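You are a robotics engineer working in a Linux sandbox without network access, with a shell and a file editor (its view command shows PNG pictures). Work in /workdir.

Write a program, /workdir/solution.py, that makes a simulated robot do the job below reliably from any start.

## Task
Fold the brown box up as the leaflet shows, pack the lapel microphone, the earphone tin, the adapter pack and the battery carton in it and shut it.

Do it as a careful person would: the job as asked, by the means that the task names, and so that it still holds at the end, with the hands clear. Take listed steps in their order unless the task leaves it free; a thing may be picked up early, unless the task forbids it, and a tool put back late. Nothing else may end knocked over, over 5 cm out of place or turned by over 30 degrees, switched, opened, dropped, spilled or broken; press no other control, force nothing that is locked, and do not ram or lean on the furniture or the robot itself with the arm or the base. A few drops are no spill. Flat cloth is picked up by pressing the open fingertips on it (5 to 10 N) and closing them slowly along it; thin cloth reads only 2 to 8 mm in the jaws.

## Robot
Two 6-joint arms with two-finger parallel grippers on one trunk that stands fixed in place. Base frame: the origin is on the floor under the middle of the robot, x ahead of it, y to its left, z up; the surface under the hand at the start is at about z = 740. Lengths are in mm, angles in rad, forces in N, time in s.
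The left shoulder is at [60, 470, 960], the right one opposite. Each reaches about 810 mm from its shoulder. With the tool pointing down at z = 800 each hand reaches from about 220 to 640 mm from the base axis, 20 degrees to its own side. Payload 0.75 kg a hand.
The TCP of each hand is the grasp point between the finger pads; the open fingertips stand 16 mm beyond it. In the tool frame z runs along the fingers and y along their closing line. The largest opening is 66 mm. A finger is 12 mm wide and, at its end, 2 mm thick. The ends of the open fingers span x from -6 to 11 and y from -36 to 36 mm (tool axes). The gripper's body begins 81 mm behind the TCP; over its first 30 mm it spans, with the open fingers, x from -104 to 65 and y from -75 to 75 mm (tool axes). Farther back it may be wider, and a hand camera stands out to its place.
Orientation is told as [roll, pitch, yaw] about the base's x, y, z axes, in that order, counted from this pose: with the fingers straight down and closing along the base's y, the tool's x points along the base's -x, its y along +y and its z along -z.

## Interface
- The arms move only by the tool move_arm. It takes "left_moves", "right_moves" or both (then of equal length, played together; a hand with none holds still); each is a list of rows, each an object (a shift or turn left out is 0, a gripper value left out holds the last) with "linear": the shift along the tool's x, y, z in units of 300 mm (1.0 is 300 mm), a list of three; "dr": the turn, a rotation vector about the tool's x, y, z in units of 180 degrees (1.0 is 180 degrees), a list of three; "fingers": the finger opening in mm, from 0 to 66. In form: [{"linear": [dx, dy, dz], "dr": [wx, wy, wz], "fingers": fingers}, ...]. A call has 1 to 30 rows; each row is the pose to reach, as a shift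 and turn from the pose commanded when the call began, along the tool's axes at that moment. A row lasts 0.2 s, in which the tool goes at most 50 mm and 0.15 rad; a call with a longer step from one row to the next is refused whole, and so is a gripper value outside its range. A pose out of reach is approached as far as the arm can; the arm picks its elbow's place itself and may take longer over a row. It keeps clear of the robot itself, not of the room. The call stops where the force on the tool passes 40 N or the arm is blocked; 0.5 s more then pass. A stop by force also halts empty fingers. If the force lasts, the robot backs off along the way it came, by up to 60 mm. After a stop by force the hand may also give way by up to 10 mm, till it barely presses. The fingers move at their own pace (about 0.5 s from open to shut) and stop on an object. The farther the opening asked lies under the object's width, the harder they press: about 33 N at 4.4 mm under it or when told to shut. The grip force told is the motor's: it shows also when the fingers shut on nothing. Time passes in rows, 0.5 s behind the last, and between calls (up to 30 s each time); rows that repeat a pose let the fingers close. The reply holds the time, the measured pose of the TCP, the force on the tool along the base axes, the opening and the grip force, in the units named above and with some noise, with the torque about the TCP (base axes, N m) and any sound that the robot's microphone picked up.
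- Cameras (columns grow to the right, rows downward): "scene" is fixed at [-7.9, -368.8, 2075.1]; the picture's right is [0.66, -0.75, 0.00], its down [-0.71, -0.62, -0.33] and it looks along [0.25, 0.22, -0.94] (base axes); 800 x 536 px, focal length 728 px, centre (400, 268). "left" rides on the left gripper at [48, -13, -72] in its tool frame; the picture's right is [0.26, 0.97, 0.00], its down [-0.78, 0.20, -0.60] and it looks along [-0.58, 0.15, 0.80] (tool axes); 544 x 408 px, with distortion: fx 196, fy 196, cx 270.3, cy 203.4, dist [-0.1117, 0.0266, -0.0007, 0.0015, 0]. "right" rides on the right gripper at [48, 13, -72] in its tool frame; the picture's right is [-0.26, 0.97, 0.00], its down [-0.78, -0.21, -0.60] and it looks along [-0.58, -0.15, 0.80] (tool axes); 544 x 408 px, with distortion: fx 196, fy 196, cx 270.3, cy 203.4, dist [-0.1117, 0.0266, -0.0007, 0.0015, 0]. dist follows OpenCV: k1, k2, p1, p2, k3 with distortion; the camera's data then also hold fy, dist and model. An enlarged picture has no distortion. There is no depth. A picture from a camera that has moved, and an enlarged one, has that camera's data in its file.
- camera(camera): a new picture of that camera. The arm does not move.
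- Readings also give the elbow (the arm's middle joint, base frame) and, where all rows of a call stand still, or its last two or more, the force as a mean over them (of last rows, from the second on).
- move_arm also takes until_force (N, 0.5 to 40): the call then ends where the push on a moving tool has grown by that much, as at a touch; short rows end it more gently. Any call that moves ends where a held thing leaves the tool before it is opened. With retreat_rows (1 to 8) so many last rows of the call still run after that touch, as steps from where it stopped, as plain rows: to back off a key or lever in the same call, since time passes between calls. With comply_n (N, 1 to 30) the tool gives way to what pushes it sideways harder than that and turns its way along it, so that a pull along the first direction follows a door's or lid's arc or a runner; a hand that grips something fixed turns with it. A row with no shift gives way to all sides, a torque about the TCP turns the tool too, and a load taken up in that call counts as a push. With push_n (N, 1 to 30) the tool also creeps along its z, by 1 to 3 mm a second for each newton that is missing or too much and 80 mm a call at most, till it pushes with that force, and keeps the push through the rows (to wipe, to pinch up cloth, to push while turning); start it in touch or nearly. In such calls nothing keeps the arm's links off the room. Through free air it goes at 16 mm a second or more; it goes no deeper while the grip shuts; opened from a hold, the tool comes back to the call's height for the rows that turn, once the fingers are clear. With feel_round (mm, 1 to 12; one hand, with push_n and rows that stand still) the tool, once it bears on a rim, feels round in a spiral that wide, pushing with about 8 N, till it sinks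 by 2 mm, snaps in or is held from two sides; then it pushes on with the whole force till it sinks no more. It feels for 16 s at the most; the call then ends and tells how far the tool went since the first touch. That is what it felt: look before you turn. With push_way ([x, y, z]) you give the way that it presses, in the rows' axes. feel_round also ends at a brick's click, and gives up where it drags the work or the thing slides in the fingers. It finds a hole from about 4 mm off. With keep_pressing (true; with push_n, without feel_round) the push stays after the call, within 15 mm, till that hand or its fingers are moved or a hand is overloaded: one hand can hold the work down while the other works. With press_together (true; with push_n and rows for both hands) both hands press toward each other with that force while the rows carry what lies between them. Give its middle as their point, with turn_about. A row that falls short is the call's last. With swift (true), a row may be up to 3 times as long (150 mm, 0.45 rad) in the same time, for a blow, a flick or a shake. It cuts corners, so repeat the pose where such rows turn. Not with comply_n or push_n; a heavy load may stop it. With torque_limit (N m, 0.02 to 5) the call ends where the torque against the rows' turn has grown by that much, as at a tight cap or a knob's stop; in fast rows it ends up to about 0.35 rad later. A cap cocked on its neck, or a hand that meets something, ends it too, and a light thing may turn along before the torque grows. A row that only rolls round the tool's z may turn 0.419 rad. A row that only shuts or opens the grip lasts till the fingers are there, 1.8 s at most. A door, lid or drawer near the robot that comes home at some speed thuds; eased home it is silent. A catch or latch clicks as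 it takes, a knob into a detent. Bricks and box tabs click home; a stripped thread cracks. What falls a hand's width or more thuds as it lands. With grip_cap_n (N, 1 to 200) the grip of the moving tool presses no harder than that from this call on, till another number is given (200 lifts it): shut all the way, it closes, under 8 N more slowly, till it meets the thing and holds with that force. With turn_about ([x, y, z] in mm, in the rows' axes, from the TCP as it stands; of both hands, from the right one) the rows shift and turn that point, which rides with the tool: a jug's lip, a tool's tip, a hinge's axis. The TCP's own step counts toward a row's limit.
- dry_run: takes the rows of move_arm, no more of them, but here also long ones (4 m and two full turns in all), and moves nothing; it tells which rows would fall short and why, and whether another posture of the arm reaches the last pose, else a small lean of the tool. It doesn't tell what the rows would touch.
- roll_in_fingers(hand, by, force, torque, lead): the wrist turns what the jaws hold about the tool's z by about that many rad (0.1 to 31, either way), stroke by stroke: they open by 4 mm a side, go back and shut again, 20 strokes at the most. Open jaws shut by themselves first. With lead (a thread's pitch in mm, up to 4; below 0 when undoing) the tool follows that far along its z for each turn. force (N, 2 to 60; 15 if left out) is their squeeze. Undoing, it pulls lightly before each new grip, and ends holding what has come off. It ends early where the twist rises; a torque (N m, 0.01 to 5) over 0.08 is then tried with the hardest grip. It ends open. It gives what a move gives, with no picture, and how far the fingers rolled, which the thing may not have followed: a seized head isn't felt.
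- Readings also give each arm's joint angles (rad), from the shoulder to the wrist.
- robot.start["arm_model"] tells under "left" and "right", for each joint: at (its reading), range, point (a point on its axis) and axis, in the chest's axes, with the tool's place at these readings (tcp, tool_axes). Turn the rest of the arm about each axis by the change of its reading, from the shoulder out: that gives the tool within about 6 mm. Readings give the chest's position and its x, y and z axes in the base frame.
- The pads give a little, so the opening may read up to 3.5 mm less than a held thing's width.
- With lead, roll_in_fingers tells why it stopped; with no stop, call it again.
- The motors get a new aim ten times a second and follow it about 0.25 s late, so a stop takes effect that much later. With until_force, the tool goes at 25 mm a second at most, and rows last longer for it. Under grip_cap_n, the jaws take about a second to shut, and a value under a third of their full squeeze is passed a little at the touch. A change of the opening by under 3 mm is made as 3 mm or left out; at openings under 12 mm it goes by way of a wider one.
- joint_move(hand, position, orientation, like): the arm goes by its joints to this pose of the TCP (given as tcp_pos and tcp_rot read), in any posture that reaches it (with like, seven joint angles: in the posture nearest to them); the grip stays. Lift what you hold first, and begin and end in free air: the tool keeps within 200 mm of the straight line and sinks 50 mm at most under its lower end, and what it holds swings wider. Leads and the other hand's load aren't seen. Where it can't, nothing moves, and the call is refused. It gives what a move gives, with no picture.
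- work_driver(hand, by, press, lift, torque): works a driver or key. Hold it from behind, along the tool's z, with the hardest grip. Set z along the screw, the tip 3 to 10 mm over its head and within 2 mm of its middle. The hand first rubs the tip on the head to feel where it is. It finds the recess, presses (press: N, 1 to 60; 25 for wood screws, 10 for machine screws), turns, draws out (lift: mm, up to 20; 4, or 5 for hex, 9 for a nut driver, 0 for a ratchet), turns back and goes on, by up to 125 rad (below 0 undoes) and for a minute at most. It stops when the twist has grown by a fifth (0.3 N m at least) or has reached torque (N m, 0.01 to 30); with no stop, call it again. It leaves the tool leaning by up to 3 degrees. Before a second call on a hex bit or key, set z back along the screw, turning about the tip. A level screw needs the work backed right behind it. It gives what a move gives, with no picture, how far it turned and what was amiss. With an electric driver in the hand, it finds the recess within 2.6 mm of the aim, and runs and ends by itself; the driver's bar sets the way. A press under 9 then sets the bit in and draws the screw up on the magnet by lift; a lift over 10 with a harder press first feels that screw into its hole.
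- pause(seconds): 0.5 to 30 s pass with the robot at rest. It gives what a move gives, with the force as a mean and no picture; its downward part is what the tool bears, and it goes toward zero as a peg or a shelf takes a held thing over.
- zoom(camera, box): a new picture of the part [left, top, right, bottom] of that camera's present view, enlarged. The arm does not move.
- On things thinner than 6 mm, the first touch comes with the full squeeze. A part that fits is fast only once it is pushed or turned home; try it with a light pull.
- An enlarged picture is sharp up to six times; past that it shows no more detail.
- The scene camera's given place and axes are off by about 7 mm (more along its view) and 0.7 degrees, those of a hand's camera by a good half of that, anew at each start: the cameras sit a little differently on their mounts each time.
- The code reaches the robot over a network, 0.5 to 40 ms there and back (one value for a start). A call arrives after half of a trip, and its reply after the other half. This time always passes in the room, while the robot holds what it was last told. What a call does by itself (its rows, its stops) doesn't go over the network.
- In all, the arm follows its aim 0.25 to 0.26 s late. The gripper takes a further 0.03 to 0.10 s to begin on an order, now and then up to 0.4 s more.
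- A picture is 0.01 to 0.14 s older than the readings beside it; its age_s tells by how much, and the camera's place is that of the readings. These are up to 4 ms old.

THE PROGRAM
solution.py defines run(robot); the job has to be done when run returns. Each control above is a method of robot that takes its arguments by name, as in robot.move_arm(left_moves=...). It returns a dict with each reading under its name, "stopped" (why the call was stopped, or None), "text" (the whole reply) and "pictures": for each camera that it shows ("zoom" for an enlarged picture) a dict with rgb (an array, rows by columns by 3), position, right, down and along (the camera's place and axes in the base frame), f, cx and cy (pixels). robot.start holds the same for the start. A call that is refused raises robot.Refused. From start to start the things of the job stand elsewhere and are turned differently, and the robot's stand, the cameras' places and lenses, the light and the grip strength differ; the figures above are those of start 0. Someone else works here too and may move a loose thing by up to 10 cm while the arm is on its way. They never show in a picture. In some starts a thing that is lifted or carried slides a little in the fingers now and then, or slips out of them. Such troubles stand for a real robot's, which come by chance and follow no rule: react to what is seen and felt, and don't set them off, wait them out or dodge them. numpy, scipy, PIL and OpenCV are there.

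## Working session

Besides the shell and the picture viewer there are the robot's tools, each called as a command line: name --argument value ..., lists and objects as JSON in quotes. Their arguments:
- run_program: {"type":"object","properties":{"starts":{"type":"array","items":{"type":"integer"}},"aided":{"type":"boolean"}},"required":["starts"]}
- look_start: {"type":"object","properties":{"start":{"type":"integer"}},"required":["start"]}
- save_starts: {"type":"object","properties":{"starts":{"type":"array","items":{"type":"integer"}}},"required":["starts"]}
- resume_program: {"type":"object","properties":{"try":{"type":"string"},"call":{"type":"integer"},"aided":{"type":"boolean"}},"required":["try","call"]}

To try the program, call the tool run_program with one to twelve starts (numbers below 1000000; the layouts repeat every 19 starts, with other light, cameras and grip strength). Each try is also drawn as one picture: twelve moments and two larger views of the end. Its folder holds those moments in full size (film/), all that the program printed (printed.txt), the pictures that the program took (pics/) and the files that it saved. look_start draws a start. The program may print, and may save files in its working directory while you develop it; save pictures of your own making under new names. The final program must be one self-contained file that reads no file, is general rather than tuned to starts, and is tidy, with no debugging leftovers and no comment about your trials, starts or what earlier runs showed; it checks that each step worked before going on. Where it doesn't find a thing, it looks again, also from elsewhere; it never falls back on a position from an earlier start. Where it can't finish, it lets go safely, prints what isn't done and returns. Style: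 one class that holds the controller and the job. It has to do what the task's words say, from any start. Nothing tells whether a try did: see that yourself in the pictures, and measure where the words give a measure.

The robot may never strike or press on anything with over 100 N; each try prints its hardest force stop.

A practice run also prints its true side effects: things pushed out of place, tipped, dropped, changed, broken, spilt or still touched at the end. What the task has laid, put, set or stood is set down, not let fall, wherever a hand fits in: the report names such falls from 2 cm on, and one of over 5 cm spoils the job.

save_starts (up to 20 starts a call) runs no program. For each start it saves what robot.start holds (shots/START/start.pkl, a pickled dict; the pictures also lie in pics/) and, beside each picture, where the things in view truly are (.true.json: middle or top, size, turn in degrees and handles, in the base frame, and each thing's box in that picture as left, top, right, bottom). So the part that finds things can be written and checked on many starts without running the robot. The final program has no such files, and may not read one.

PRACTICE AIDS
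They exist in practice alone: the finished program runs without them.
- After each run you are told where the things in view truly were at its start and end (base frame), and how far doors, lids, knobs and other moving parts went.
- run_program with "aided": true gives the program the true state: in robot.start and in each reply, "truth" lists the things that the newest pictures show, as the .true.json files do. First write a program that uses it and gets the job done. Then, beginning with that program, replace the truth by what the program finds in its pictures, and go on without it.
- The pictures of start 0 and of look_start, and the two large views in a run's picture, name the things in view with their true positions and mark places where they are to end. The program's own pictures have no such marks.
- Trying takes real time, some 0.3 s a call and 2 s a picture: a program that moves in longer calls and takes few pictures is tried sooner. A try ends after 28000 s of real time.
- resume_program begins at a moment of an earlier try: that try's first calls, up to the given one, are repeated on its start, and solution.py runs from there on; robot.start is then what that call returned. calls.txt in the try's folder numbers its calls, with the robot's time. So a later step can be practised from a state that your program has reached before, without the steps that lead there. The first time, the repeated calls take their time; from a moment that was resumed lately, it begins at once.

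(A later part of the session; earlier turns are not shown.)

```bash
cd /workdir && cat src/e_lid.py src/f_job.py
```

```text
    # -------- the tray as a whole

    def take_side(self, boxes):
        """The right hand takes the tray's near side by its faces. Gives the hand's poses for some poses of the tray."""
        def plan(style):
            poses = [pose(rz(yaw_of(box)) @ aim(*style), carry(box, [-96.5, 5, 27])) for box in boxes]
            return [shift([0, 0, 80]) @ poses[0], *poses]

        above, *poses = plan(self.easiest("right", plan, [(lean, 90, roll) for lean in range(6, 37, 6) for roll in (90, -90)]))
        self.swing(fingers={"right": 36}, right=above)
        self.check_box()
        self.glide(right=poses[0])
        self.settle("right")
        self.grip("right", 0, 16)
        self.note("right", "pinched")
        return poses

    def leave_side(self):
        """The right hand lets go of the tray's side."""
        self.grip("right", 30, 16)
        self.note("right", "open")
        self.glide(right=self.within_reach("right", shift([0, 0, 90]) @ self.target("right")))
        self.grip("right", 66)
        self.park()

    def tow(self, goal):
        """Draws the tray over the table to a pose."""
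        self.glide(speed=50, right=self.take_side([blend(self.box, goal, f) for f in np.linspace(0, 1, 5)]))
        self.settle("right", tries=2)
        self.box = goal
        self.note("right", "towed")
        self.leave_side()

    def tip_tray(self):
        """Tips the tray while the left hand holds the back wall down. Set down again, the tray lifts
        the back wall and the lid off the table."""
        crease = self.crease("back wall")
        self.hold("left", 40, 118, 40, -82)
        poses = self.take_side([crease @ pose(ry(a), 0) @ inv(crease) @ self.box for a in np.radians(np.linspace(0, 52, 8))])
        self.glide(speed=40, right=poses[1:])
        self.note("right", "up")
        self.wait(6)
        self.glide(speed=60, right=poses[:1:-1])
        self.note("right", "back")
        self.lift_off("left")
        self.glide(speed=40, right=poses[1::-1])
        self.angle["back wall"] = 16.0
        self.leave_side()

    # -------- the lid

    def twist(self, panel, out, along, upto, skews):
        """Takes a panel of the raised lid by its faces, `out` and `along` from its crease, and turns it
        about that. The fingers point at the crease, but for a skew toward one of its ends."""
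        def pinching(angle, style):
            side, skew = style
            R = rz(np.radians(skew)) @ np.column_stack([[0, -side, 0], [0, 0, side], [-1, 0, 0]])
            return self.standing(panel, {panel: angle}) @ pose(R, [out, along, 0])

        def path(style):
            angles = np.r_[np.linspace(self.angle[panel], upto, 10), np.linspace(upto, sprung_back(upto), 4)[1:]]
            poses = [pinching(a, style) for a in angles]
            before, after = [T @ shift([0, 0, -50]) for T in (poses[0], poses[-1])]
            return [shift([-10, 40, 45]) @ before, before, *poses, after, shift([-10, 40, 45]) @ after]

        way = path(self.easiest("left", path, [(side, skew) for skew in skews for side in (-1, 1)]))
        coming, turning, easing, leaving = way[:3], way[3:12], way[12:15], way[15:]
        self.swing(fingers={"left": 40}, left=coming[0])
        self.glide(left=coming[1:])
        self.settle("left", tries=2)
        self.note("left", "round", self.crease(panel))
        if not 0.7 < self.grip("left", 0) < 10:
            raise Upset(f"the jaws have missed the {panel}")
        self.note("left", f"pinched {self.reply['left_gripper_width']}", self.crease(panel))
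        self.glide(speed=40, left=turning)
        self.note("left", "turned", self.crease(panel))
        self.wait(8)
        self.glide(speed=60, left=easing)
        self.grip("left", 24)
        self.note("left", "open", self.crease(panel))
        self.glide(left=leaving)
        self.angle[panel] = sprung_back(upto)

    def pushing(self, panel, angles, lean, out):
        """Pose with both open fingertips on a panel's outside. A lean above 0 is the left hand's, from behind the box."""
        R = self.box[:3, :3] @ aim(lean, -90, -90 * np.sign(lean))
        return pose(R, self.behind(panel, angles, R, 1, out, 0))

    def push_lid(self, upto):
        """The left hand takes the back wall up and the lid over to an angle. Gives the poses it went through.
        It pushes as near to the back wall as it can, or the lid's own crease would give first."""
        def pushing(back, lid):
            out = np.interp(back, [16, 40, 80], [184, 152, 97])
            panel, out = ("flap", out - width_of("lid")) if self.angle["flap"] < 20 else ("lid", min(out, 152))
            return self.pushing(panel, {"back wall": back, "lid": lid}, np.interp(back + lid, [70, 154], [62, 54]), out)

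        poses = [pushing(back, self.angle["lid"]) for back in np.linspace(self.angle["back wall"], 90, 6)]
        poses += [pushing(90, lid) for lid in np.arange(upto, self.angle["lid"], -10)[::-1]]
        behind = shift(-70 * poses[0][:3, 2]) @ poses[0]
        self.swing(fingers={"left": 66}, left=shift([0, 0, 70]) @ behind)
        self.glide(left=[shift([0, 0, -6]) @ T for T in (behind, poses[0])])
        self.glide(speed=80, left=poses)
        return poses

    def back_up(self, hand, wall):
        """Sets both open fingertips against a wall's outside, so that the box can't slide that way."""
        stop = self.pushing(wall, {wall: 90}, -42 * MIRROR[hand], 34)
        away = self.crease(wall)[:3, 0]
        self.glide(fingers={hand: 66}, **{hand: [shift(35 * away + [0, 0, 60]) @ stop, shift(12 * away) @ stop]})
        self.settle(hand)
        self.glide(speed=20, **{hand: stop})
        self.note(hand, "stop")

    def shut(self):
        """The left hand brings the lid over while the right backs the front wall. Then the left backs
        the box, and the right bends the flap in behind the front wall and presses the lid home."""
        crease = self.crease("front wall")

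        def outside(panel, angles, out):
            return carry(inv(crease) @ self.standing(panel, angles), [out, 0, -CARD / 2])[::2]

        def tucking(lid, flap, side):
            """The right hand's pose and opening with one fingertip on the lid and one on the flap."""
            angles = {"back wall": 89, "lid": lid, "flap": flap}
            on_flap = outside("flap", angles, np.interp(lid, [70, 80], [27, 20]))
            return self.astride(crease, side, 0, outside("lid", angles, 144), on_flap)

        rest = np.clip(self.angle["flap"], 54, 72)      # as creased, if the camera can't make it out
        stages = [(62, rest - 12), (62, rest), (62, 75), (62, 90), (62, 102),
                  (63, 112), (67, 112), (71, 111), (75, 108), (79, 103)]
        sides = [side for side, _ in self.either_way("right", crease, [0])]
        side = self.easiest("right", lambda k: [tucking(*stage, k)[0] for stage in stages], sides)
        poses, openings = zip(*[tucking(*stage, side) for stage in stages])
        self.swing(right=shift([0, -40, 90]) @ self.pushing("front wall", {}, -42, 34))
        self.check_box()
        self.back_up("right", "front wall")
        self.push_lid(62)
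        self.note("left", "over")
        self.angle.update({"back wall": 90.0, "lid": 62.0})
        before = shift(45 * crease[:3, 0] + [0, 0, 30]) @ poses[0]
        self.glide(right=shift(50 * crease[:3, 0] + [0, 0, 50]) @ self.target("right"))
        self.swing(right=before)
        self.glide(fingers={"right": openings[0]}, right=shift([0, 0, 18]) @ poses[0])
        self.settle("right")
        self.glide(speed=30, right=poses[0])
        self.note("right", "on lid")
        self.glide(left=shift(-60 * crease[:3, 0] + [0, 0, 25]) @ self.target("left"))
        self.back_up("left", "back wall")
        self.frame = None
        self.follow("right", poses[1:6], openings[1:6], limit=8)
        self.insist("right", 8, 1.5)
        self.follow("right", poses[6:], openings[6:], limit=8)
        pressing = [(80, -28, 38), (80.5, -22, 45), (81, -10, 52), (82, 2, 56), (84, 12, 58), (88, 12, 58), (91.5, 12, 58)]
        poses = [self.finger_at(crease, side, tilt, 0, *outside("lid", {"back wall": 89, "lid": lid}, 144), -opening / 2)
                 for lid, tilt, opening in pressing]
        self.follow("right", poses, [opening for *_, opening in pressing], limit=8)
        self.insist("right", 12, 1.5)
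        self.note("right", "pressed")
        self.wait(5)
        self.glide(left=shift(-20 * crease[:3, 0]) @ self.target("left"))
        self.angle.update({"back wall": 88.0, "lid": 92.0, "flap": 87.0})
        self.let_go(*HANDS)

    # -------- the steps

    def prise_front(self, squeeze):
        """Lifts the inner wall's edge off the table. Tells whether it stayed in the jaws."""
        self.hold("left", -10, 48, 35, -82)
        held = self.prise("right", self.crease("wall top"), 52.8, squeeze + 2, upto=32, back=7, inward=0, clinch=24)
        self.angle["inner wall"] = 14.0 * held
        self.let_go("left")
        return held

    def prise_side(self, end, squeeze):
        """Lifts a side's edge off the table. Tells whether it stayed in the jaws."""
        panel = end + " side"
        self.hold("right", 0, -115, 35, 82)
        held = self.prise("left", self.crease(panel, 66 * ENDS[end]), width_of(panel), squeeze)
        self.angle[panel] = 15.0 * held
        self.let_go("right")
        return held

    def fold_side(self, end):
        """Stands a side up; its ears stay behind, pointing outward."""
        s = ENDS[end]
        self.hold("right", 0, -48, 35, 82, force=16)
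        styles = [(s, tilt, -s * skew) for tilt in (-24, -18, -12, -6, 0) for skew in (10, 20, 30, 40)]
        self.fold_over(end + " side", 66 * s, 157 + s, styles)
        self.angle.update({f"{end} front ear": -38.0, f"{end} back ear": -38.0})
        self.let_go("right")

    def turn_ear_in(self, end, which):
        """Folds an ear in, with the other hand on the floor."""
        holder, s = ("left", 1) if which == "front" else ("right", -1)
        self.hold(holder, 0, 48 * s, 35, -82 * s)
        self.fold_ear(end, which)
        self.let_go(holder)

    def fold_front(self, move):
        """Does a move on the front wall, with the left hand on the floor."""
        self.hold("left", -10, 48, 35, -82, force=16)
        move()
        self.let_go("left")

    def hold_tray(self):
        """The right hand holds the tray down from inside."""
        self.hold("right", -20, -10, 32, 85, 180, force=14)

    def raise_back_wall(self):
        """Holds the back wall upright for a while, so that the lid stays well off the table."""
        self.hold_tray()
        poses = self.push_lid(12)
        self.note("left", "up")
        self.wait(6)
        self.note("left", "held")
        self.glide(left=poses[:1:-1] + [poses[2] @ shift([0, 0, -110])])
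        self.angle["back wall"] = 39.0
        self.let_go("right")

    def fold_wing(self, end):
        """It takes two holds: the one that reaches a flat wing would meet the lid before the wing is far enough over."""
        panel, s = end + " wing", ENDS[end]
        self.hold_tray()
        if self.angle[panel] < 58:
            self.twist(panel, 30, 54 * s, 120, (78 * s, 82 * s, 86 * s))
        else:
            self.twist(panel, 31, 57 * s, 157 if self.angle[panel] < 75 else 162, (66 * s, 70 * s, 62 * s))
        self.let_go("right")

    def fold_flap(self):
        """Creases the lid's flap so far that a fingertip can bend it on while the lid is shut."""
        self.hold_tray()
        self.twist("flap", 20, 0, 100, (10, 5, 15, 20, 70))
        self.let_go("right")

    # -------- doing a step till it has worked

    def guarded(self, step):
        """Gives what a step gives or, if something upsets it, backs off and gives None."""
        try:
            return step()
        except Upset as why:
            print(f"Backing off: {why}")
            self.back_off()
            return None

    def attempt(self, step, *outcomes):
        """One go at a step, with the box at its place, and a look at what came of it. Gives what the step gives."""
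        if self.angle["lid"] < 60 and self.astray(22, 6):
            self.bring_to(self.place)
        self.step_note(step)
        result = self.guarded(step)
        self.see(*outcomes)
        return result

    def until(self, done, step, what, *outcomes, tries=4):
        """Repeats a step till what is seen says that it is done."""
        for _ in range(tries):
            if done():
                return
            self.attempt(step, *outcomes)
        if not done():
            raise GiveUp(f"{what} didn't work")

    def astray(self, mm, degrees):
        """Whether the box is so far from its place."""
        return np.greater(apart(self.box, self.place), (mm, np.radians(degrees))).any()

    def bring_to(self, place):
        """Brings the box to a place. Sliding the blank, it aims the turn beyond that by what the fingertips may slip."""
        self.place = place
        for weight, beyond in ((9, 0.25), (11, 0.4), (13, 0.6), (14, 0.8), (14, 1), (14, 1)):
            if self.astray(12, 3.5):
                self.step_note(self.tow if self.locked else self.slide)
                aimed = place @ pose(rz(-beyond * yaw_of(self.box)), 0)
                self.guarded(partial(self.tow, place) if self.locked else partial(self.slide, aimed, weight))
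                self.see()
        if self.astray(35, 10):
            raise GiveUp("the box won't slide to where both hands reach it")

    def prise_up(self, panel, prise):
        """Raises a flat panel a little, squeezing harder whenever its edge has slipped out of the jaws."""
        for squeeze in (14, 16, 18):
            if self.angle[panel] > 20 or self.attempt(partial(prise, squeeze)):
                return

    def fold_up(self, panel, least, fold, prise):
        """Folds a panel till it rests at an angle, prising it anew where the finger didn't get under it."""
        for _ in range(4):
            self.attempt(fold)
            if self.angle[panel] > least:
                return
            if self.angle[panel] < 25:
                prise()
        if self.angle[panel] < least - 6:
            raise GiveUp(f"the {panel} won't stay folded")

    def back_off(self):
        """Lets go of whatever the jaws have, lifts the hands, the holding one last, and parks them.
        A finger that is caught is drawn back along itself."""
        caught = []
        for hand in sorted(HANDS, key=lambda h: h == self.holder):
            if hand == self.holder:
                self.holder = None
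            opening = self.reply[hand + "_gripper_width"]
            for opening, back in ((min(opening + 12, 66) * (opening > 1), 0), (opening, 50), (66, 50), (0, 50)):
                try:
                    self.send({hand: [self.wanted[hand]] * 3}, {hand: opening}, {hand: [0, 0, 0]})
                    out = self.target(hand) @ shift([0, 0, -back])
                    up = self.within_reach(hand, shift([0, 0, max(TABLE + 130 - out[2, 3], 0)]) @ out)
                    self.glide(speed=60, **{hand: [out, up]})
                    self.park(hand)
                    self.grip(hand, 66)
                    break
                except Upset:
                    continue
            else:
                caught.append(hand)
        if caught:
            raise GiveUp(f"the {caught[0]} hand is caught")

    # -------- the job

    def middle_of_strip(self):
        """The x at which the hands have room for the box between the table's edge and the leaflet."""
        foot, slope = self.leaflet
        return max(min(430, foot + 160 * slope - 185), self.table_edge[0] + 80)

    def fold_tray(self):
        """The sides, their four ears, and the front wall rolled over the front ears till its tabs click."""
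        self.bring_to(shift([self.middle_of_strip(), 90, TABLE]))
        angle = self.angle
        prises = {end: partial(self.prise_up, end + " side", partial(self.prise_side, end)) for end in ENDS}
        for prise in prises.values():
            prise()
        for end, prise in prises.items():
            self.fold_up(end + " side", 87, partial(self.fold_side, end), prise)
        for which in ("front", "back"):
            for end in ENDS:
                ear = f"{end} {which} ear"
                self.until(lambda: angle[ear] > 75, partial(self.turn_ear_in, end, which), "folding the " + ear)
        prise = partial(self.prise_up, "inner wall", self.prise_front)
        prise()
        self.fold_up("front wall", 40, partial(self.fold_front, self.raise_front_wall), prise)
        self.until(lambda: angle["front wall"] > 82 and "click" in self.sounds, partial(self.fold_front, self.roll_front_wall),
                   "locking the front wall", dict(zip(FRONT, (56, 55, 25))))
        angle.update(LOCKED)
        self.seen, self.locked = dict(angle), tuple(LOCKED)

    def fold_back_wall(self):
        """The back wall comes up, with the lid on it."""
        self.bring_to(shift([self.middle_of_strip(), -55, TABLE]))
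        self.until(lambda: self.angle["back wall"] > 12, self.tip_tray, "lifting the lid")
        self.until(lambda: self.angle["back wall"] + self.angle["lid"] > 30, self.raise_back_wall, "raising the back wall",
                   {"back wall": 24.0, "lid": 24.0})

    def fold_rims(self):
        """The lid's two wings, then its flap."""
        for end in ("far", "near"):
            wing, fold = end + " wing", partial(self.fold_wing, end)
            self.until(lambda: self.angle[wing] > 80, fold, "folding the " + wing, tries=6)
            if self.angle[wing] < 87:
                self.attempt(fold)
        self.until(self.flap_stands, self.fold_flap, "folding the flap")

    def flap_stands(self):
        """Whether the flap is far enough over, or edge-on to the camera: beyond that it is lost in the lid's outline."""
        out, _, up = carry(inv(self.crease("flap")), self.scene_camera[:3, 3])
        return self.angle["flap"] > np.clip(np.degrees(np.arctan2(up, out)) - 8, 10, 48)

    def pack(self):
        """Packs each thing, then looks at all again, as one may have been shifted since."""
        def packed(name):
            self.find(name)
            return name in self.set_down and self.inside(name)

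        for _ in range(2):
            for name in GOODS:
                self.until(partial(packed, name), partial(self.fetch, name), "packing the " + name, tries=5)

    def shut_lid(self):
        self.until(lambda: self.angle["lid"] > 85 and self.angle["back wall"] > 82, self.shut, "shutting the lid",
                   {"back wall": 50.0, "lid": 44.0, "flap": 68.0})

    def survey(self):
        """Finds the blank, and learns from it where the cameras and the hands truly are."""
        if not any(self.guarded(lambda: self.find_blank() and self.calibrate()) for _ in range(3)):
            raise GiveUp("the flat blank can't be made out")
        self.learn_room()
        self.see()

    def job(self):
        """Does the stages in turn. If one can't be done, lets go and says what is left."""
        stages = [(self.survey, "finding the blank"), (self.fold_tray, "folding the sides, the ears and the front wall"),
                  (self.fold_back_wall, "raising the back wall"), (self.fold_rims, "folding the lid's wings and flap"),
                  (self.pack, "packing the goods"), (self.shut_lid, "shutting the lid")]
        try:
            while stages:
                stages[0][0]()
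                stages.pop(0)
            print("The box is folded, packed and shut.")
        except Exception as why:
            self.fail_note()
            print(f"Stopped: {why}. Not done: {'; '.join(what for _, what in stages)}.")
            try:
                self.back_off()
            except (GiveUp, self.robot.Refused) as trouble:
                print(f"Couldn't get clear: {trouble}.")
```

```bash
cd /workdir && ls runs/098_start1024 && ls runs/098_start1024/pics | tail -40 | tr '\n' ' ' && tail -75 runs/098_start1024/calls.txt | cut -c1-220
```

```text
calls.txt
film
film.png
pics
printed.txt
solution.py
493_zoom.json 493_zoom.png 495_zoom.json 495_zoom.png 499_zoom.json 499_zoom.png 511_zoom.json 511_zoom.png 512_zoom.json 512_zoom.png 513_zoom.json 513_zoom.png 515_zoom.json 515_zoom.png 528_zoom.json 528_zoom.png 531_zoom.json 531_zoom.png 535_zoom.json 535_zoom.png 547_zoom.json 547_zoom.png 548_zoom.json 548_zoom.png 549_zoom.json 549_zoom.png 552_zoom.json 552_zoom.png 566_zoom.json 566_zoom.png 568_zoom.json 568_zoom.png 572_zoom.json 572_zoom.png 584_zoom.json 584_zoom.png 585_zoom.json 585_zoom.png 586_zoom.json 586_zoom.png 467 833.4 s move_arm
468 834.1 s move_arm
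469 834.8 s move_arm
470 835.5 s move_arm
471 838.5 s move_arm
472 840.9 s move_arm
473 841.6 s move_arm
474 842.9 s move_arm
475 844.4 s move_arm
476 845.7 s move_arm
477 849.9 s move_arm
478 849.9 s zoom
479 854.1 s move_arm
480 854.1 s zoom
481 855.9 s move_arm
482 857.0 s move_arm
483 858.2 s move_arm
484 858.2 s zoom
485 862.6 s move_arm
486 864.8 s move_arm
487 869.3 s move_arm
488 870.0 s move_arm
489 876.5 s pause
490 880.2 s move_arm
491 885.0 s move_arm
492 885.7 s move_arm
493 886.8 s move_arm
494 888.5 s move_arm
495 892.0 s move_arm
496 892.0 s zoom
497 893.4 s zoom
498 894.4 s zoom
499 899.5 s move_arm
500 899.5 s zoom
501 901.2 s move_arm
502 901.9 s move_arm
503 902.6 s move_arm
504 903.3 s move_arm
505 904.0 s move_arm
506 906.4 s move_arm
507 908.7 s move_arm
508 909.4 s move_arm
509 910.1 s move_arm
510 911.4 s move_arm
511 913.0 s move_arm
512 914.3 s move_arm
513 918.4 s move_arm
514 918.4 s zoom
515 922.5 s move_arm
516 922.5 s zoom
517 924.4 s move_arm
518 925.5 s move_arm
519 926.7 s move_arm
520 926.7 s zoom
521 931.1 s move_arm
522 933.3 s move_arm
523 937.6 s move_arm
524 944.1 s pause
525 947.6 s move_arm
526 952.4 s move_arm
527 953.1 s move_arm
528 954.2 s move_arm
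529 955.9 s move_arm
530 959.4 s move_arm
531 959.4 s zoom
532 960.6 s zoom
533 961.6 s zoom
534 963.8 s move_arm
535 964.7 s move_arm
536 965.4 s move_arm
537 966.5 s move_arm
538 967.7 s move_arm
539 968.6 s move_arm
540 969.3 s move_arm
541 971.2 s move_arm
```

```bash
cd /workdir && cat src/dev.py | head -220; cat rs.sh mk.sh; ls tmp | head -80
```

```text
import pickle, os
from PIL import Image
np.set_printoptions(precision=2, suppress=True, linewidth=220)
LOG=[]; OWNER=[]; KNOWN={}; SHOWN={}
class Counting:
    def __init__(s, robot, n=0): s._r=robot; s.n=n; s.start=robot.start; s.Refused=robot.Refused
    def __getattr__(s, name):
        f=getattr(s._r,name)
        def call(**kw):
            s.n+=1; r=f(**kw); s.last=r; KNOWN.update(true_angles(r))
            for l in r.get('text','').split('\n'):
                if any(w in l.lower() for w in ('sound','click','thud','heard','crack')): print('SOUND',s.n,l,[k for k in r if 'sound' in k or 'hear' in k])
            if name=='move_arm' and OWNER: LOG.append((s.n,{h:OWNER[0].command[h].copy() for h in HANDS},{k:v for k,v in r.items() if k not in('text','pictures')}))
            return r
        return call
def save(b, tag, quiet=False):
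    d={k:v for k,v in b.__dict__.items() if k!='robot'}; d['reply']={k:v for k,v in b.reply.items() if k!='pictures'}
    d['KNOWN']=dict(KNOWN); d.pop('note',None)
    pickle.dump((b.robot.n,d),open(f'state_{b.robot.n}.pkl','wb')); quiet or print('== saved',tag,'call',b.robot.n,'t',b.reply['t'])
def begin(robot, state=None):
    if state is None: OWNER.append(BoxPacker(Counting(robot))); return OWNER[0]
    n,d=pickle.load(open('/workdir/runs/'+state,'rb')); b=BoxPacker.__new__(BoxPacker); b.holder=b.frame=None; b.trim={h:np.zeros(3) for h in HANDS}; b.push={h:np.zeros(3) for h in HANDS}; b.angle={p:0.0 for p in PANELS if p!='floor'}; KNOWN.update(d.pop('KNOWN',{})); b.__dict__.update(d); b.robot=Counting(robot,n); OWNER.append(b); return b
def angles(r):
    return {short(t['name']):t['now'] for t in r.get('truth',[]) if 'now' in t and abs(t['now'])>0.5}
def boxtruth(r):
    return [(t['centre'],t['yaw'],t['tilt']) for t in r.get('truth',[]) if t['name']=='brown box']
def show(b,h,tag=''):
    T=inv(b.box)@b.tip(h); W=inv(b.box)@b.target(h)
    print(tag,h[0],'tip',T[:3,3].round(1),'err',(T[:3,3]-W[:3,3]).round(1),'F',b.reply[h+'_wrist_force'],angles(b.robot.last),boxtruth(b.robot.last))
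def hsnap(b,h,tag):
    pic,q=b.look(h); Image.fromarray(pic['rgb']).save(f's_{b.robot.n:03d}_{tag}.png'); print('  hsnap',b.robot.n,tag,angles(b.robot.last))

PIV={'left side':(-96.5,0),'left back ear':(-121.9,88.3),'back wall':(0,91.6),'left front ear':(-121.9,-88.3),'front wall':(0,-91.6),'left lid wing':(-92,227.3),'right lid wing':(92,227.3),'wall top':(0,-140.5),'lid':(0,140.5),'inner wall':(0,-147.4),'right side':(96.5,0),'right front ear':(121.9,-88.3),'right back ear':(121.9,88.3),'lid flap':(0,314)}
def true_box(r):
    T={t['name']:t for t in r['truth']}; A=[(0,0)]; Q=[T['brown box']['centre'][:2]]
    for k,v in PIV.items():
        t=T.get('brown box '+k)
        if t and abs(t['pivot'][2]-741.5)<1.6 and abs(np.hypot(*np.subtract(t['pivot'][:2],Q[0]))-np.hypot(*v))<2: A.append(v); Q.append(t['pivot'][:2])
    A=np.array(A,float); Q=np.array(Q,float); a=A-A.mean(0); q=Q-Q.mean(0)
    th=np.arctan2((a[:,0]*q[:,1]-a[:,1]*q[:,0]).sum(),(a*q).sum()) if len(A)>2 else np.radians(T['brown box']['yaw'])
    return pose(rz(th),np.r_[Q.mean(0)-rz(th)[:2,:2]@A.mean(0),TABLE])

def short(n): return n[10:].replace('left','near').replace('right','far').replace('lid wing','wing').replace('lid flap','flap')
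def live(b): return bool(getattr(b.robot,'last',{}).get('truth')) and any(t['name']=='brown box' for t in b.robot.last['truth'])
def true_angles(r): return {short(t['name']):t['now'] for t in r.get('truth',[]) if 'now' in t and t['name'].startswith('brown box')}
def note(b,h,tag,frame=None):
    if mocked(b): return
    B=b.C@true_box(b.robot.last) if live(b) and hasattr(b,'C') else b.box
    F=B if frame is None else B@inv(b.box)@frame; w=b.reply[h+'_gripper_width']; T=inv(F)@b.tip(h); e=(inv(F)@b.tip(h)-inv(F)@b.target(h))[:3,3]
    D=inv(b.box)@B; a={k:v for k,v in KNOWN.items() if abs(v-SHOWN.get(k,b.angle[k]))>0.9}; SHOWN.update(a); tilt=[t['tilt'] for t in b.robot.last.get('truth',[]) if t['name']=='brown box']
    tips=sorted([carry(T,[0,s*w/2,0]).round().astype(int).tolist() for s in ((1,-1) if w>4 else (0,))])
    nprint(f"  [{b.robot.n}] {h[0]} {tag}",*tips,'e',e.round().astype(int),'w%.0f g%.0f'%(w,b.reply[h+'_grip_force']),a,'box',D[:2,3].round().astype(int),round(np.degrees(yaw_of(D)),1),*([f'tilt {tilt[0]}'] if tilt and tilt[0] else []),*[l for l in b.reply['text'].split('\n') if 'sound' in l.lower() or 'click' in l.lower()])
BoxPacker.sounds=''; BoxPacker.carrying=False; BoxPacker.note=note; BoxPacker.frame=None
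import builtins, sys
if os.getcwd()!='/workdir':
    _out=open('out.txt','w')
    _notes=open('notes.txt','w')
    def nprint(*a,**k): builtins.print(*a,**k,file=_notes,flush=True)
    def print(*a,**k): builtins.print(*a,**k,file=_out,flush=True); nprint(*a,**k)
else: nprint=print
def stop_note(b):
    r=b.reply; why=r['stopped'] or [l for l in r['text'].split('\n') if 'reach' in l]
    if 'left the tool' in str(why): nprint('  slip',b.robot.n); return
    print('STOP',b.robot.n,str(why)[:170],*[(h,np.degrees(b.read_joints(h)).round().astype(int).tolist(),r[h+'_wrist_force'],carry(inv(b.box),b.tip(h)[:3,3]).round().tolist()) for h in HANDS])
BoxPacker.stop_note=stop_note

def mocked(b): return isinstance(b.robot._r,tuple(globals().get('MOCKS',())))
def step_note(b,step):
    f=getattr(step,'func',step); b.tag='_'.join([f.__name__]+[getattr(a,'__name__',str(a)).replace(' ','_') for a in getattr(step,'args',())])
    save(b,'',quiet=True); print('STEP',b.tag,b.robot.n)
def see_note(b,pic,camera,guesses,wrong,box,angle):
    d=dict(pic=pic,camera=camera,before=b.box.copy(),guesses=guesses,box=box,angle=angle,joints={h:b.read_joints(h)+b.zero[h] for h in HANDS},lines=(b.table_edge,b.leaflet),locked=b.locked,brown=b.brown_room,scene={k:v for k,v in b.scene.items() if k!='rgb'}); err=''
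    if 'truth' in b.robot.start:
        r=b.robot.last if live(b) else b.robot.camera(camera='scene')
        if live(b):
            B=true_box(r)
            if not hasattr(b,'C'): b.C=box@inv(B)
            D=inv(b.C@B)@box; d['true']=(b.C@B,dict(KNOWN))
            err={k:round(v) for k,v in KNOWN.items() if abs(v-angle[k])>4}
            if apart(D,np.eye(4))[0]>2.5: err['xy']=D[:2,3].round().tolist()
    n=f'{b.robot.n:03d}_{b.tag}'; pickle.dump(d,open(f'w_{n}.pkl','wb')); Image.fromarray(pic['rgb']).save(f's_{n}.png')
    print('SEE',b.robot.n,b.tag,box[:2,3].round(),round(np.degrees(yaw_of(box)),1),{k:round(float(v),1) for k,v in angle.items() if abs(v)>0.6},'|',f'misfit {wrong:.2f}' if wrong>0.015 else '',f'TRUE {err}' if err else '')
def check_note(b,pic,box,gain):
    d,a=apart(box,b.box)
    if d>5 or a>0.04: print('  check',b.robot.n,round(d),round(np.degrees(a),1),'gain',round(gain)); Image.fromarray(pic['rgb']).save(f's_{b.robot.n:03d}_check.png')
def find_note(b,name,pic,camera,found):
    T=[t for t in b.robot.last.get('truth',[]) if t['name']==name]
    pickle.dump(dict(pic=pic,camera=camera,name=name,truth=T,C=getattr(b,'C',None),box=b.box),open(f'f_{b.robot.n:03d}.pkl','wb')); Image.fromarray(pic['rgb']).save(f's_{b.robot.n:03d}_find.png')
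    print('  find',b.robot.n,name,'hand' if 'dist' in pic else 'scene',*([round(found[0],2),(inv(b.box)@found[1])[:2,3].round(),round(np.degrees(yaw_of(inv(b.box)@found[1])))] if found else [None]),*[('TRUE',carry(inv(b.box)@b.C,t['centre']).round().tolist(),t['tilt']) for t in T if t['tilt']>2 or not found or np.linalg.norm(carry(b.C,t['centre'])-found[1][:3,3])>5])
BoxPacker.tag='flat'
for f in (step_note,see_note,check_note,find_note): setattr(BoxPacker,f.__name__,f)
def fail_note(b):
    import traceback; print('FAILED',b.robot.n,traceback.format_exc()[-700:])
BoxPacker.fail_note=fail_note
#!/bin/bash
# rs.sh eN.py RUN CALL : build for a resume
cd /workdir; d=$(basename $(ls -d runs/$2* | head -1)); (echo "STATE='$d/state_$3.pkl'"; cat $1) > tmp/e_resume.py; ./mk.sh tmp/e_resume.py; echo $d
#!/bin/bash
cd /workdir; cat src/[a-c]_*.py $(ls src/[d-g]_*.py 2>/dev/null) src/dev.py $1 > solution.py; cat src/[a-c]_*.py $(ls src/[d-g]_*.py 2>/dev/null) src/dev.py > lib.py; python3 -m py_compile solution.py
R.pkl
a.png
b.png
clr.py
dev_090.py
e_resume.py
edges.pkl
equiv.py
final_072.py
final_090_untidy.py
final_091.py
final_097.py
final_try.py
fix1.py
fl.py
flap1.py
flap2.py
m1.txt
m2.txt
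ov0.png
ov1.png
ov2.png
ov3.png
ov4.png
parkerr.py
pl.py
sheet0.png
sheet12.png
sheet18.png
sheet6.png
src_055
src_056
src_057
src_066
src_072
src_078
src_081
src_090
t.py
tidy.py
```

```bash
cd /workdir && sed -n 385,467p runs/098_start1024/calls.txt | awk '{printf "%s:%s:%s ", $1,$2,$4}'; echo; ls runs/098_start1024/pics/*.png | xargs -n1 basename | tr '\n' ' '; cat sheet.py; cat outs.sh; cat e15.py
```

```text
385:685.6:zoom 386:687.3:move_arm 387:688.0:move_arm 388:688.7:move_arm 389:689.6:move_arm 390:690.3:move_arm 391:692.6:move_arm 392:696.6:move_arm 393:697.5:move_arm 394:698.2:move_arm 395:700.0:move_arm 396:701.1:move_arm 397:702.0:move_arm 398:702.7:move_arm 399:704.2:move_arm 400:705.3:move_arm 401:707.9:move_arm 402:711.6:move_arm 403:713.7:move_arm 404:713.7:zoom 405:718.0:move_arm 406:718.0:zoom 407:719.9:move_arm 408:721.0:move_arm 409:722.1:move_arm 410:722.1:zoom 411:726.3:move_arm 412:726.3:zoom 413:728.0:move_arm 414:728.7:move_arm 415:729.4:move_arm 416:730.1:move_arm 417:730.9:move_arm 418:733.7:move_arm 419:737.0:move_arm 420:743.5:pause 421:745.2:move_arm 422:746.4:move_arm 423:748.1:move_arm 424:749.4:move_arm 425:751.6:move_arm 426:753.1:move_arm 427:754.4:move_arm 428:758.5:move_arm 429:758.5:zoom 430:762.6:move_arm 431:762.6:zoom 432:764.5:move_arm 433:765.4:move_arm 434:766.5:move_arm 435:766.5:zoom 436:768.3:move_arm 437:769.2:move_arm 438:769.9:move_arm 439:771.4:move_arm 440:772.5:move_arm 441:775.5:move_arm 442:779.0:move_arm 443:780.9:move_arm 444:780.9:zoom 445:785.8:move_arm 446:785.8:zoom 447:787.7:move_arm 448:788.8:move_arm 449:789.9:move_arm 450:789.9:zoom 451:794.4:move_arm 452:796.6:move_arm 453:801.1:move_arm 454:802.3:move_arm 455:808.8:pause 456:812.9:move_arm 457:817.2:move_arm 458:818.3:move_arm 459:820.0:move_arm 460:823.6:move_arm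 461:823.6:zoom 462:824.8:zoom 463:825.9:zoom 464:831.0:move_arm 465:831.0:zoom 466:832.6:move_arm 467:833.4:move_arm 
000_left.png 000_right.png 000_scene.png 002_scene.png 003_zoom.png 005_left.png 008_left.png 010_left.png 013_left.png 015_left.png 018_left.png 022_right.png 024_right.png 028_right.png 030_right.png 033_right.png 035_right.png 038_zoom.png 039_scene.png 040_zoom.png 042_zoom.png 047_zoom.png 063_zoom.png 065_zoom.png 070_zoom.png 097_zoom.png 100_zoom.png 104_zoom.png 129_zoom.png 131_zoom.png 136_zoom.png 168_zoom.png 170_zoom.png 174_zoom.png 205_zoom.png 208_zoom.png 212_zoom.png 222_zoom.png 234_zoom.png 236_zoom.png 241_zoom.png 250_zoom.png 263_zoom.png 265_zoom.png 269_zoom.png 279_zoom.png 291_zoom.png 293_zoom.png 298_zoom.png 307_zoom.png 319_zoom.png 321_zoom.png 325_zoom.png 348_zoom.png 350_zoom.png 354_zoom.png 388_zoom.png 390_zoom.png 394_zoom.png 429_zoom.png 432_zoom.png 451_zoom.png 453_zoom.png 458_zoom.png 460_zoom.png 477_zoom.png 480_zoom.png 484_zoom.png 493_zoom.png 495_zoom.png 499_zoom.png 511_zoom.png 512_zoom.png 513_zoom.png 515_zoom.png 528_zoom.png 531_zoom.png 535_zoom.png 547_zoom.png 548_zoom.png 549_zoom.png 552_zoom.png 566_zoom.png 568_zoom.png 572_zoom.png 584_zoom.png 585_zoom.png 586_zoom.png import sys
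from PIL import Image, ImageDraw
# sheet.py out cols width files...
out,cols,w=sys.argv[1],int(sys.argv[2]),int(sys.argv[3]); fs=sys.argv[4:]
ims=[Image.open(f).convert('RGB') for f in fs]; ims=[i.resize((w,int(i.height*w/i.width)),Image.LANCZOS) for i in ims]
h=max(i.height for i in ims); W=Image.new('RGB',(cols*w,h*((len(ims)+cols-1)//cols)))
for j,(i,f) in enumerate(zip(ims,fs)):
    ImageDraw.Draw(i).text((3,3),f.split('/')[-1][:-4],fill=(255,255,0)); W.paste(i,((j%cols)*w,(j//cols)*h))
W.save(out)
#!/bin/bash
# outs.sh N : short account of the last N runs
cd /workdir; for d in $(ls -d runs/* | tail -${1:-1}); do echo "== $d"; python3 - $d $2 <<'Q'
import sys,re,ast
prev={}; line=''; brief=len(sys.argv)>2; steps=[]
for l in open(sys.argv[1]+'/out.txt'):
    l=l.rstrip()
    if l.startswith('STEP'): line=l[5:]; steps.append(line.split()[0])
    elif l.startswith('SEE'):
        m=re.match(r'SEE (\d+) \S+ (\[.*?\]) (\S+) (\{.*\}) \|(.*)',l); A=eval(m.group(4))
        ch={k:round(v) for k,v in A.items() if abs(v-prev.get(k,0))>3}; prev=A
        if not brief or 'misfit' in m.group(5) or 'xy' in m.group(5) or line.endswith('_18',0,len(line.split()[0]) if line else 0) or (len(steps)>1 and steps[-1] in steps[:-1] and steps[-1]!='slide' and not(steps[-1].startswith('fold_wing') and steps.count(steps[-1])==2)) or steps[-1:]==['shut']: print(' ',line,'->',*re.sub(r'[.\[\]]','',m.group(2)).split(),m.group(3),ch or '',m.group(5).strip())
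        line=''
    elif 'easiest' in l:
        if float(l.split()[-1])<-3: print('   ',l.strip())
    elif l.startswith('  find'):
        w=l.split()
        if 'TRUE' in l or 'None' in l or float(w[5])>1.6: print('  ',l)
    elif l.startswith(('left','right','blank','{','SOUND','scene fit True','scene [0.','edge')) and 'thud' not in l or not l: pass
    elif l.startswith('cal rms'): print('   ',l[:13],l[l.index('box'):])
    elif l.startswith(('  upset','Backing')) and 'force' in l: pass
    elif l.startswith('STOP'): print('   ',steps[-1:],l[:60])
    else: print('   ',l[:160])
print('  steps',len(steps),'slides',steps.count('slide'))
Q
done | tr -d "'" | sed 's/np.float64//g'
def run(robot):
    begin(robot).job()
```

```bash
cd /workdir && P=runs/098_start1024/pics; python3 sheet.py tmp/a.png 3 500 $P/429_zoom.png $P/451_zoom.png $P/477_zoom.png $P/493_zoom.png $P/499_zoom.png $P/511_zoom.png $P/528_zoom.png $P/535_zoom.png $P/547_zoom.png; P=runs/098_start1025/pics; ls $P/*.png | xargs -n1 basename | tail -50 | tr '\n' ' '
```

```text
610_zoom.png 627_zoom.png 629_zoom.png 633_zoom.png 649_zoom.png 650_zoom.png 652_right.png 659_right.png 664_zoom.png 671_zoom.png 672_zoom.png 673_zoom.png 675_right.png 682_right.png 687_zoom.png 695_zoom.png 696_zoom.png 697_zoom.png 699_right.png 706_right.png 711_zoom.png 719_zoom.png 720_zoom.png 722_right.png 724_right.png 727_right.png 730_zoom.png 732_right.png 739_right.png 744_zoom.png 753_zoom.png 754_zoom.png 756_right.png 758_right.png 761_right.png 764_zoom.png 765_zoom.png 766_zoom.png 767_zoom.png 769_right.png 771_right.png 774_right.png 778_zoom.png 830_zoom.png 832_zoom.png 873_zoom.png 875_zoom.png 916_zoom.png 918_zoom.png 953_zoom.png 
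```

View /workdir/tmp/a.png

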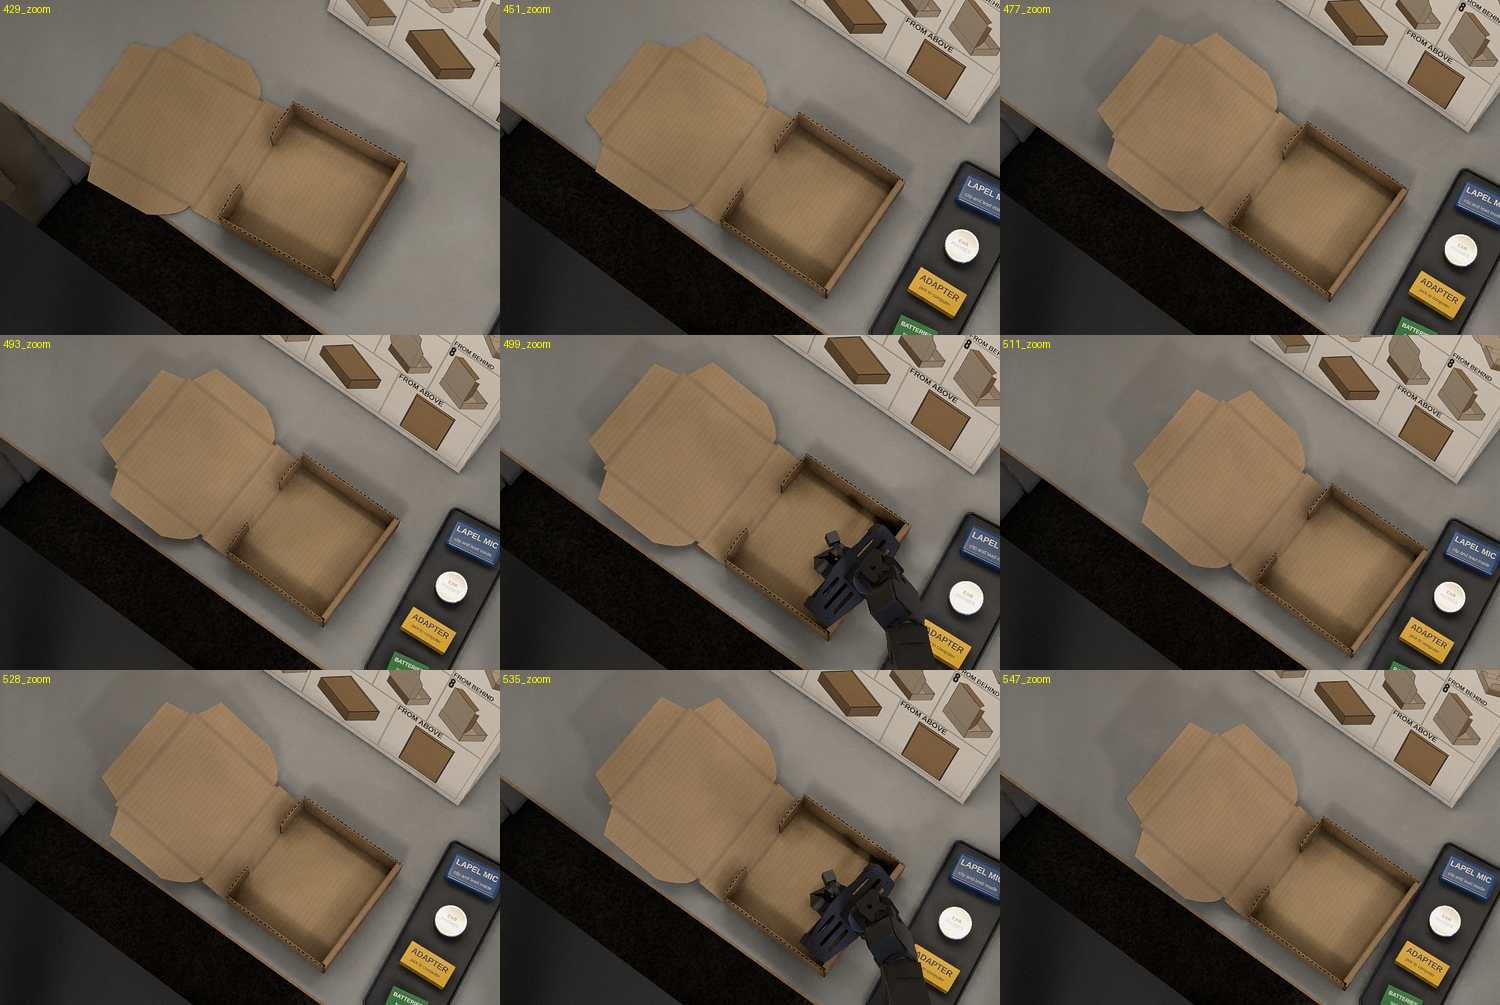

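```bash
cd /workdir && P=runs/098_start1025/pics; python3 sheet.py tmp/a.png 3 520 $P/649_zoom.png $P/767_zoom.png $P/778_zoom.png $P/830_zoom.png $P/873_zoom.png $P/953_zoom.png; sed -n 718,790p runs/098_start1025/calls.txt | awk '{printf "%s:%s:%s ", $1,$2,$4}'; ls runs/098_start1025/film; cat src/e_goods.py
```

```text
718:1281.3:camera 719:1282.3:move_arm 720:1286.0:move_arm 721:1290.6:move_arm 722:1290.6:zoom 723:1292.5:move_arm 724:1293.3:move_arm 725:1294.0:move_arm 726:1294.7:move_arm 727:1295.5:move_arm 728:1296.6:move_arm 729:1300.9:move_arm 730:1303.0:move_arm 731:1307.6:move_arm 732:1309.7:move_arm 733:1311.0:move_arm 734:1315.6:move_arm 735:1316.7:move_arm 736:1317.4:move_arm 737:1318.8:move_arm 738:1320.1:move_arm 739:1322.2:move_arm 740:1322.9:move_arm 741:1323.7:move_arm 742:1324.4:move_arm 743:1325.1:move_arm 744:1326.4:move_arm 745:1327.9:move_arm 746:1329.0:move_arm 747:1330.0:move_arm 748:1330.9:move_arm 749:1332.3:move_arm 750:1333.0:move_arm 751:1334.1:move_arm 752:1335.3:move_arm 753:1336.4:move_arm 754:1337.3:move_arm 755:1338.2:move_arm 756:1339.2:move_arm 757:1340.1:move_arm 758:1341.3:move_arm 759:1342.2:move_arm 760:1343.6:move_arm 761:1344.9:move_arm 762:1346.0:move_arm 763:1347.5:move_arm 764:1348.6:move_arm 765:1350.2:move_arm 766:1352.5:move_arm 767:1356.9:move_arm 768:1358.0:move_arm 769:1359.1:move_arm 770:1360.7:move_arm 771:1364.4:move_arm 772:1365.5:move_arm 773:1365.5:zoom 774:1372.7:move_arm 775:1372.7:zoom 776:1374.7:move_arm 777:1375.4:move_arm 778:1376.1:move_arm 779:1376.8:move_arm 780:1377.6:move_arm 781:1378.7:move_arm 782:1383.2:move_arm 783:1385.3:move_arm 784:1387.1:move_arm 785:1388.4:move_arm 786:1392.9:move_arm 787:1394.1:move_arm 788:1394.8:move_arm 789:1395.5:move_arm 790:1396.2:move_arm 00_0s.png
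01_58s.png
02_90s.png
03_164s.png
04_238s.png
05_383s.png
06_532s.png
07_776s.png
08_913s.png
09_1125s.png
10_1316s.png
11_1561s.png

    # -------- the goods

    def find(self, name):
        """Looks for a thing with the scene camera and, unless that shows it clearly, with the right
        hand's: first near where it was or in front of the box, then all over the table."""
        near = self.goods[name][:3, 3] if name in self.goods else carry(self.box, [0, -220, 10])
        for reach in (330, 330, 900):
            picture = self.look_down(np.array([near, carry(self.box, [0, 0, 10])]), reach - 100)
            found = find_thing(picture, self.scene_camera, GOODS[name], near, reach)
            self.find_note(name, picture, self.scene_camera, found)
            if found and found[0] < 0.8:
                self.goods[name] = found[1]
            elif not self.guarded(partial(self.study, name, found[1][:3, 3] if found else near)):
                continue
            self.first_seen.setdefault(name, self.goods[name])
            return
        raise GiveUp(f"the {name} is nowhere to be seen")

    def study(self, name, near):
        """Looks at a thing from several sides, as it may lean on something or lie on its side. Tells
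        whether it was seen."""
        thing, views = GOODS[name], []
        for distance, style in ((170, (15, 0, 0)), (130, (20, 90, 90)), (130, (25, 60, -70)), (260, (10, 0, 30))):
            if distance > 200 and len(views) > 1:
                break
            picture, camera = self.look_from("right", np.r_[near[:2], TABLE + 20], distance, style)
            found = find_thing(picture, camera, thing, near)
            self.find_note(name, picture, camera, found)
            if found:
                views.append(found)
                near = found[1][:3, 3]
        self.swing(right=self.within_reach("right", shift([0, 0, 60]) @ self.target("right")))
        self.park()
        if not views:
            return False
        planes, start = np.concatenate([view[2] for view in views]), min(views, key=lambda view: view[0])[1]
        tips = [rx(0.6), rx(-0.6), ry(0.6), ry(-0.6), rx(np.pi / 2), ry(np.pi / 2)]
        tipped = min((fit_thing(thing, planes, start @ pose(R, [0, 0, 12]), range(6)) for R in tips), key=lambda fit: fit[0])
        flat = fit_thing(thing, planes, start, (0, 1, 5))
        self.goods[name] = flat[1] if flat[0] < tipped[0] + 0.35 else tipped[1]
        print("  study", name, round(flat[0], 2), round(tipped[0], 2), (inv(self.box) @ self.goods[name])[:3].round(2).tolist())
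        return True

    def inside(self, name):
        """Whether a thing was last seen between the walls and low enough for the lid to shut."""
        return (abs(carry(inv(self.box), self.goods[name][:3, 3])) < [82, 76, 29]).all()

    def wall_gap(self, tip, opening):
        """How far the fingers stay from the tray's walls."""
        fingers = np.concatenate([(FINGER[::5] + [0, opening / 2, 0]) * [1, s, 1] for s in (1, -1)])
        x, y, z = carry(inv(self.box) @ tip, fingers).T
        return np.maximum(abs(np.maximum(abs(x) - 96, np.maximum(y - 88, -88 - y))) - 4, z - 51).min()

    def grasp(self, name):
        """How to take a thing as it lies to its place in the box or, if it doesn't lie flat, back to
        where it was: the fingertips' poses at both ends, and the thing's width between them."""
        thing, G = GOODS[name], self.goods[name]
        frame, width = jaws_frame(thing, G)
        if lies_flat(G):
            there = self.box @ shift([*thing.spot, CARD + thing.size[2] / 2])
        else:
            up = frame[:3, :3].T @ G[:3, 2] * np.sign(G[2, 2])
            there = pose(rotmat(unit([up[1], -up[0], 0]) * min(np.arccos(up[2]), 0.65)), self.first_seen[name][:3, 3])
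            there[2, 3] += FOOT + 2 - carry(there @ inv(frame) @ G, body(thing, True))[:, 2].min()

        def ends(style):
            lean, out, flip = style
            R = ry(-np.radians(out)) @ rx(np.radians(lean)) @ rz(flip * np.pi / 2) @ DOWN
            return [T @ pose(R, [0, 6 * np.tan(np.radians(lean)), -3]) for T in (frame, there)]

        outs = (0, 4, 8, 12, -6, 18, -12, -18) if width != thing.size[2] else (0, 15, -15, 30, -30)
        styles = [(lean, out, flip) for out in outs for lean in (*range(0, 40, 4), *range(-6, -40, -6)) for flip in (1, -1)]
        styles.sort(key=lambda k: max(2 - min(self.wall_gap(T, width + 12) for T in ends(k)), 0) // 2)
        return *ends(self.easiest("right", lambda k: [shift([0, 0, z]) @ T for T in ends(k) for z in (0, 65)], styles)), width

    def approach(self, name):
        """Brings the right hand over a thing and makes sure by its camera how that lies. Gives the grasp."""
        studied = not lies_flat(self.goods[name])
        for _ in range(4):
            pick = self.grasp(name)[0]
            self.swing(fingers={"right": 66}, right=self.within_reach("right", shift([0, 0, 20]) @ pick @ shift([0, 0, -75])))
            if studied:
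                return self.grasp(name)
            picture, camera = self.look_now("right")
            found = find_thing(picture, camera, GOODS[name], pick[:3, 3])
            self.find_note(name, picture, camera, found)
            if found and found[0] < 0.9:
                moved, self.goods[name] = apart(found[1], self.goods[name])[0], found[1]
                if moved < 25:
                    return self.grasp(name)
            else:
                self.swing(right=self.within_reach("right", shift([0, 0, 60]) @ self.target("right")))
                studied = self.study(name, (found[1] if found else pick)[:3, 3])
                if not studied:
                    break
        raise Upset(f"the {name} is not where it seemed to be")

    def fetch(self, name):
        """Picks a thing up and sets it down as its grasp says, going low till it has to cross a wall."""
        def above(T, z):
            return shift([0, 0, z]) @ T

        self.set_down.discard(name)
        pick, place, width = self.approach(name)
        flat, gate = lies_flat(self.goods[name]), 110 + GOODS[name].size[1] / 2
        self.swing(fingers={"right": min(width + 18, 66)}, right=above(pick, 65))
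        self.glide(right=above(pick, 24))
        self.settle("right")
        picture, camera = self.look_now("right")
        found = find_thing(picture, camera, GOODS[name], pick[:3, 3])
        self.find_note(name, picture, camera, found)
        if flat and found and found[0] < 0.9 and apart(found[1], self.goods[name])[0] > 9:
            self.goods[name] = found[1]
            raise Upset(f"the {name} has been moved")
        self.glide(speed=40, right=pick)
        self.note("right", "at " + name)
        if self.tip("right")[2, 3] > pick[2, 3] + 7:
            raise Upset(f"a finger has come down on the {name}")
        self.settle("right", tries=1)
        if abs(self.grip("right", 0, 25) - width + 1) > 6:
            raise Upset(f"the jaws have missed the {name}")
        way = [above(pick, 64), above(place, 64)]
        if flat and carry(inv(self.box), pick[:3, 3])[1] < -gate:
            before = shift((-gate - GOODS[name].spot[1]) * self.box[:3, 1]) @ place
            way = [above(pick, 28), above(before, 30), above(before, 64), way[-1]]
        self.carrying = True
        try:
            self.glide(speed=80, right=way[:-1])
            self.check_box()
            self.glide(speed=80, right=[way[-1], above(place, 14)])
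            self.settle("right", tries=2)
            self.glide(speed=20, right=above(place, -1))
        except Upset:
            if self.grip("right", 0, 25) < width - 7:
                raise
            if apart(self.tip("right"), place)[0] > 18:
                self.glide(right=above(self.target("right"), max(pick[2, 3] + 64 - self.target("right")[2, 3], 0)))
                self.glide(speed=60, right=[above(pick, 64), above(pick, 1)])
                raise
        finally:
            self.carrying = False
        self.note("right", "down")
        if flat and self.reply["right_gripper_width"] > width - 7:
            self.set_down.add(name)
        self.grip("right", min(width + 10, 66))
        self.goods[name] = place @ inv(pick) @ self.goods[name]
        self.glide(right=above(place, 75))
        self.park()
```

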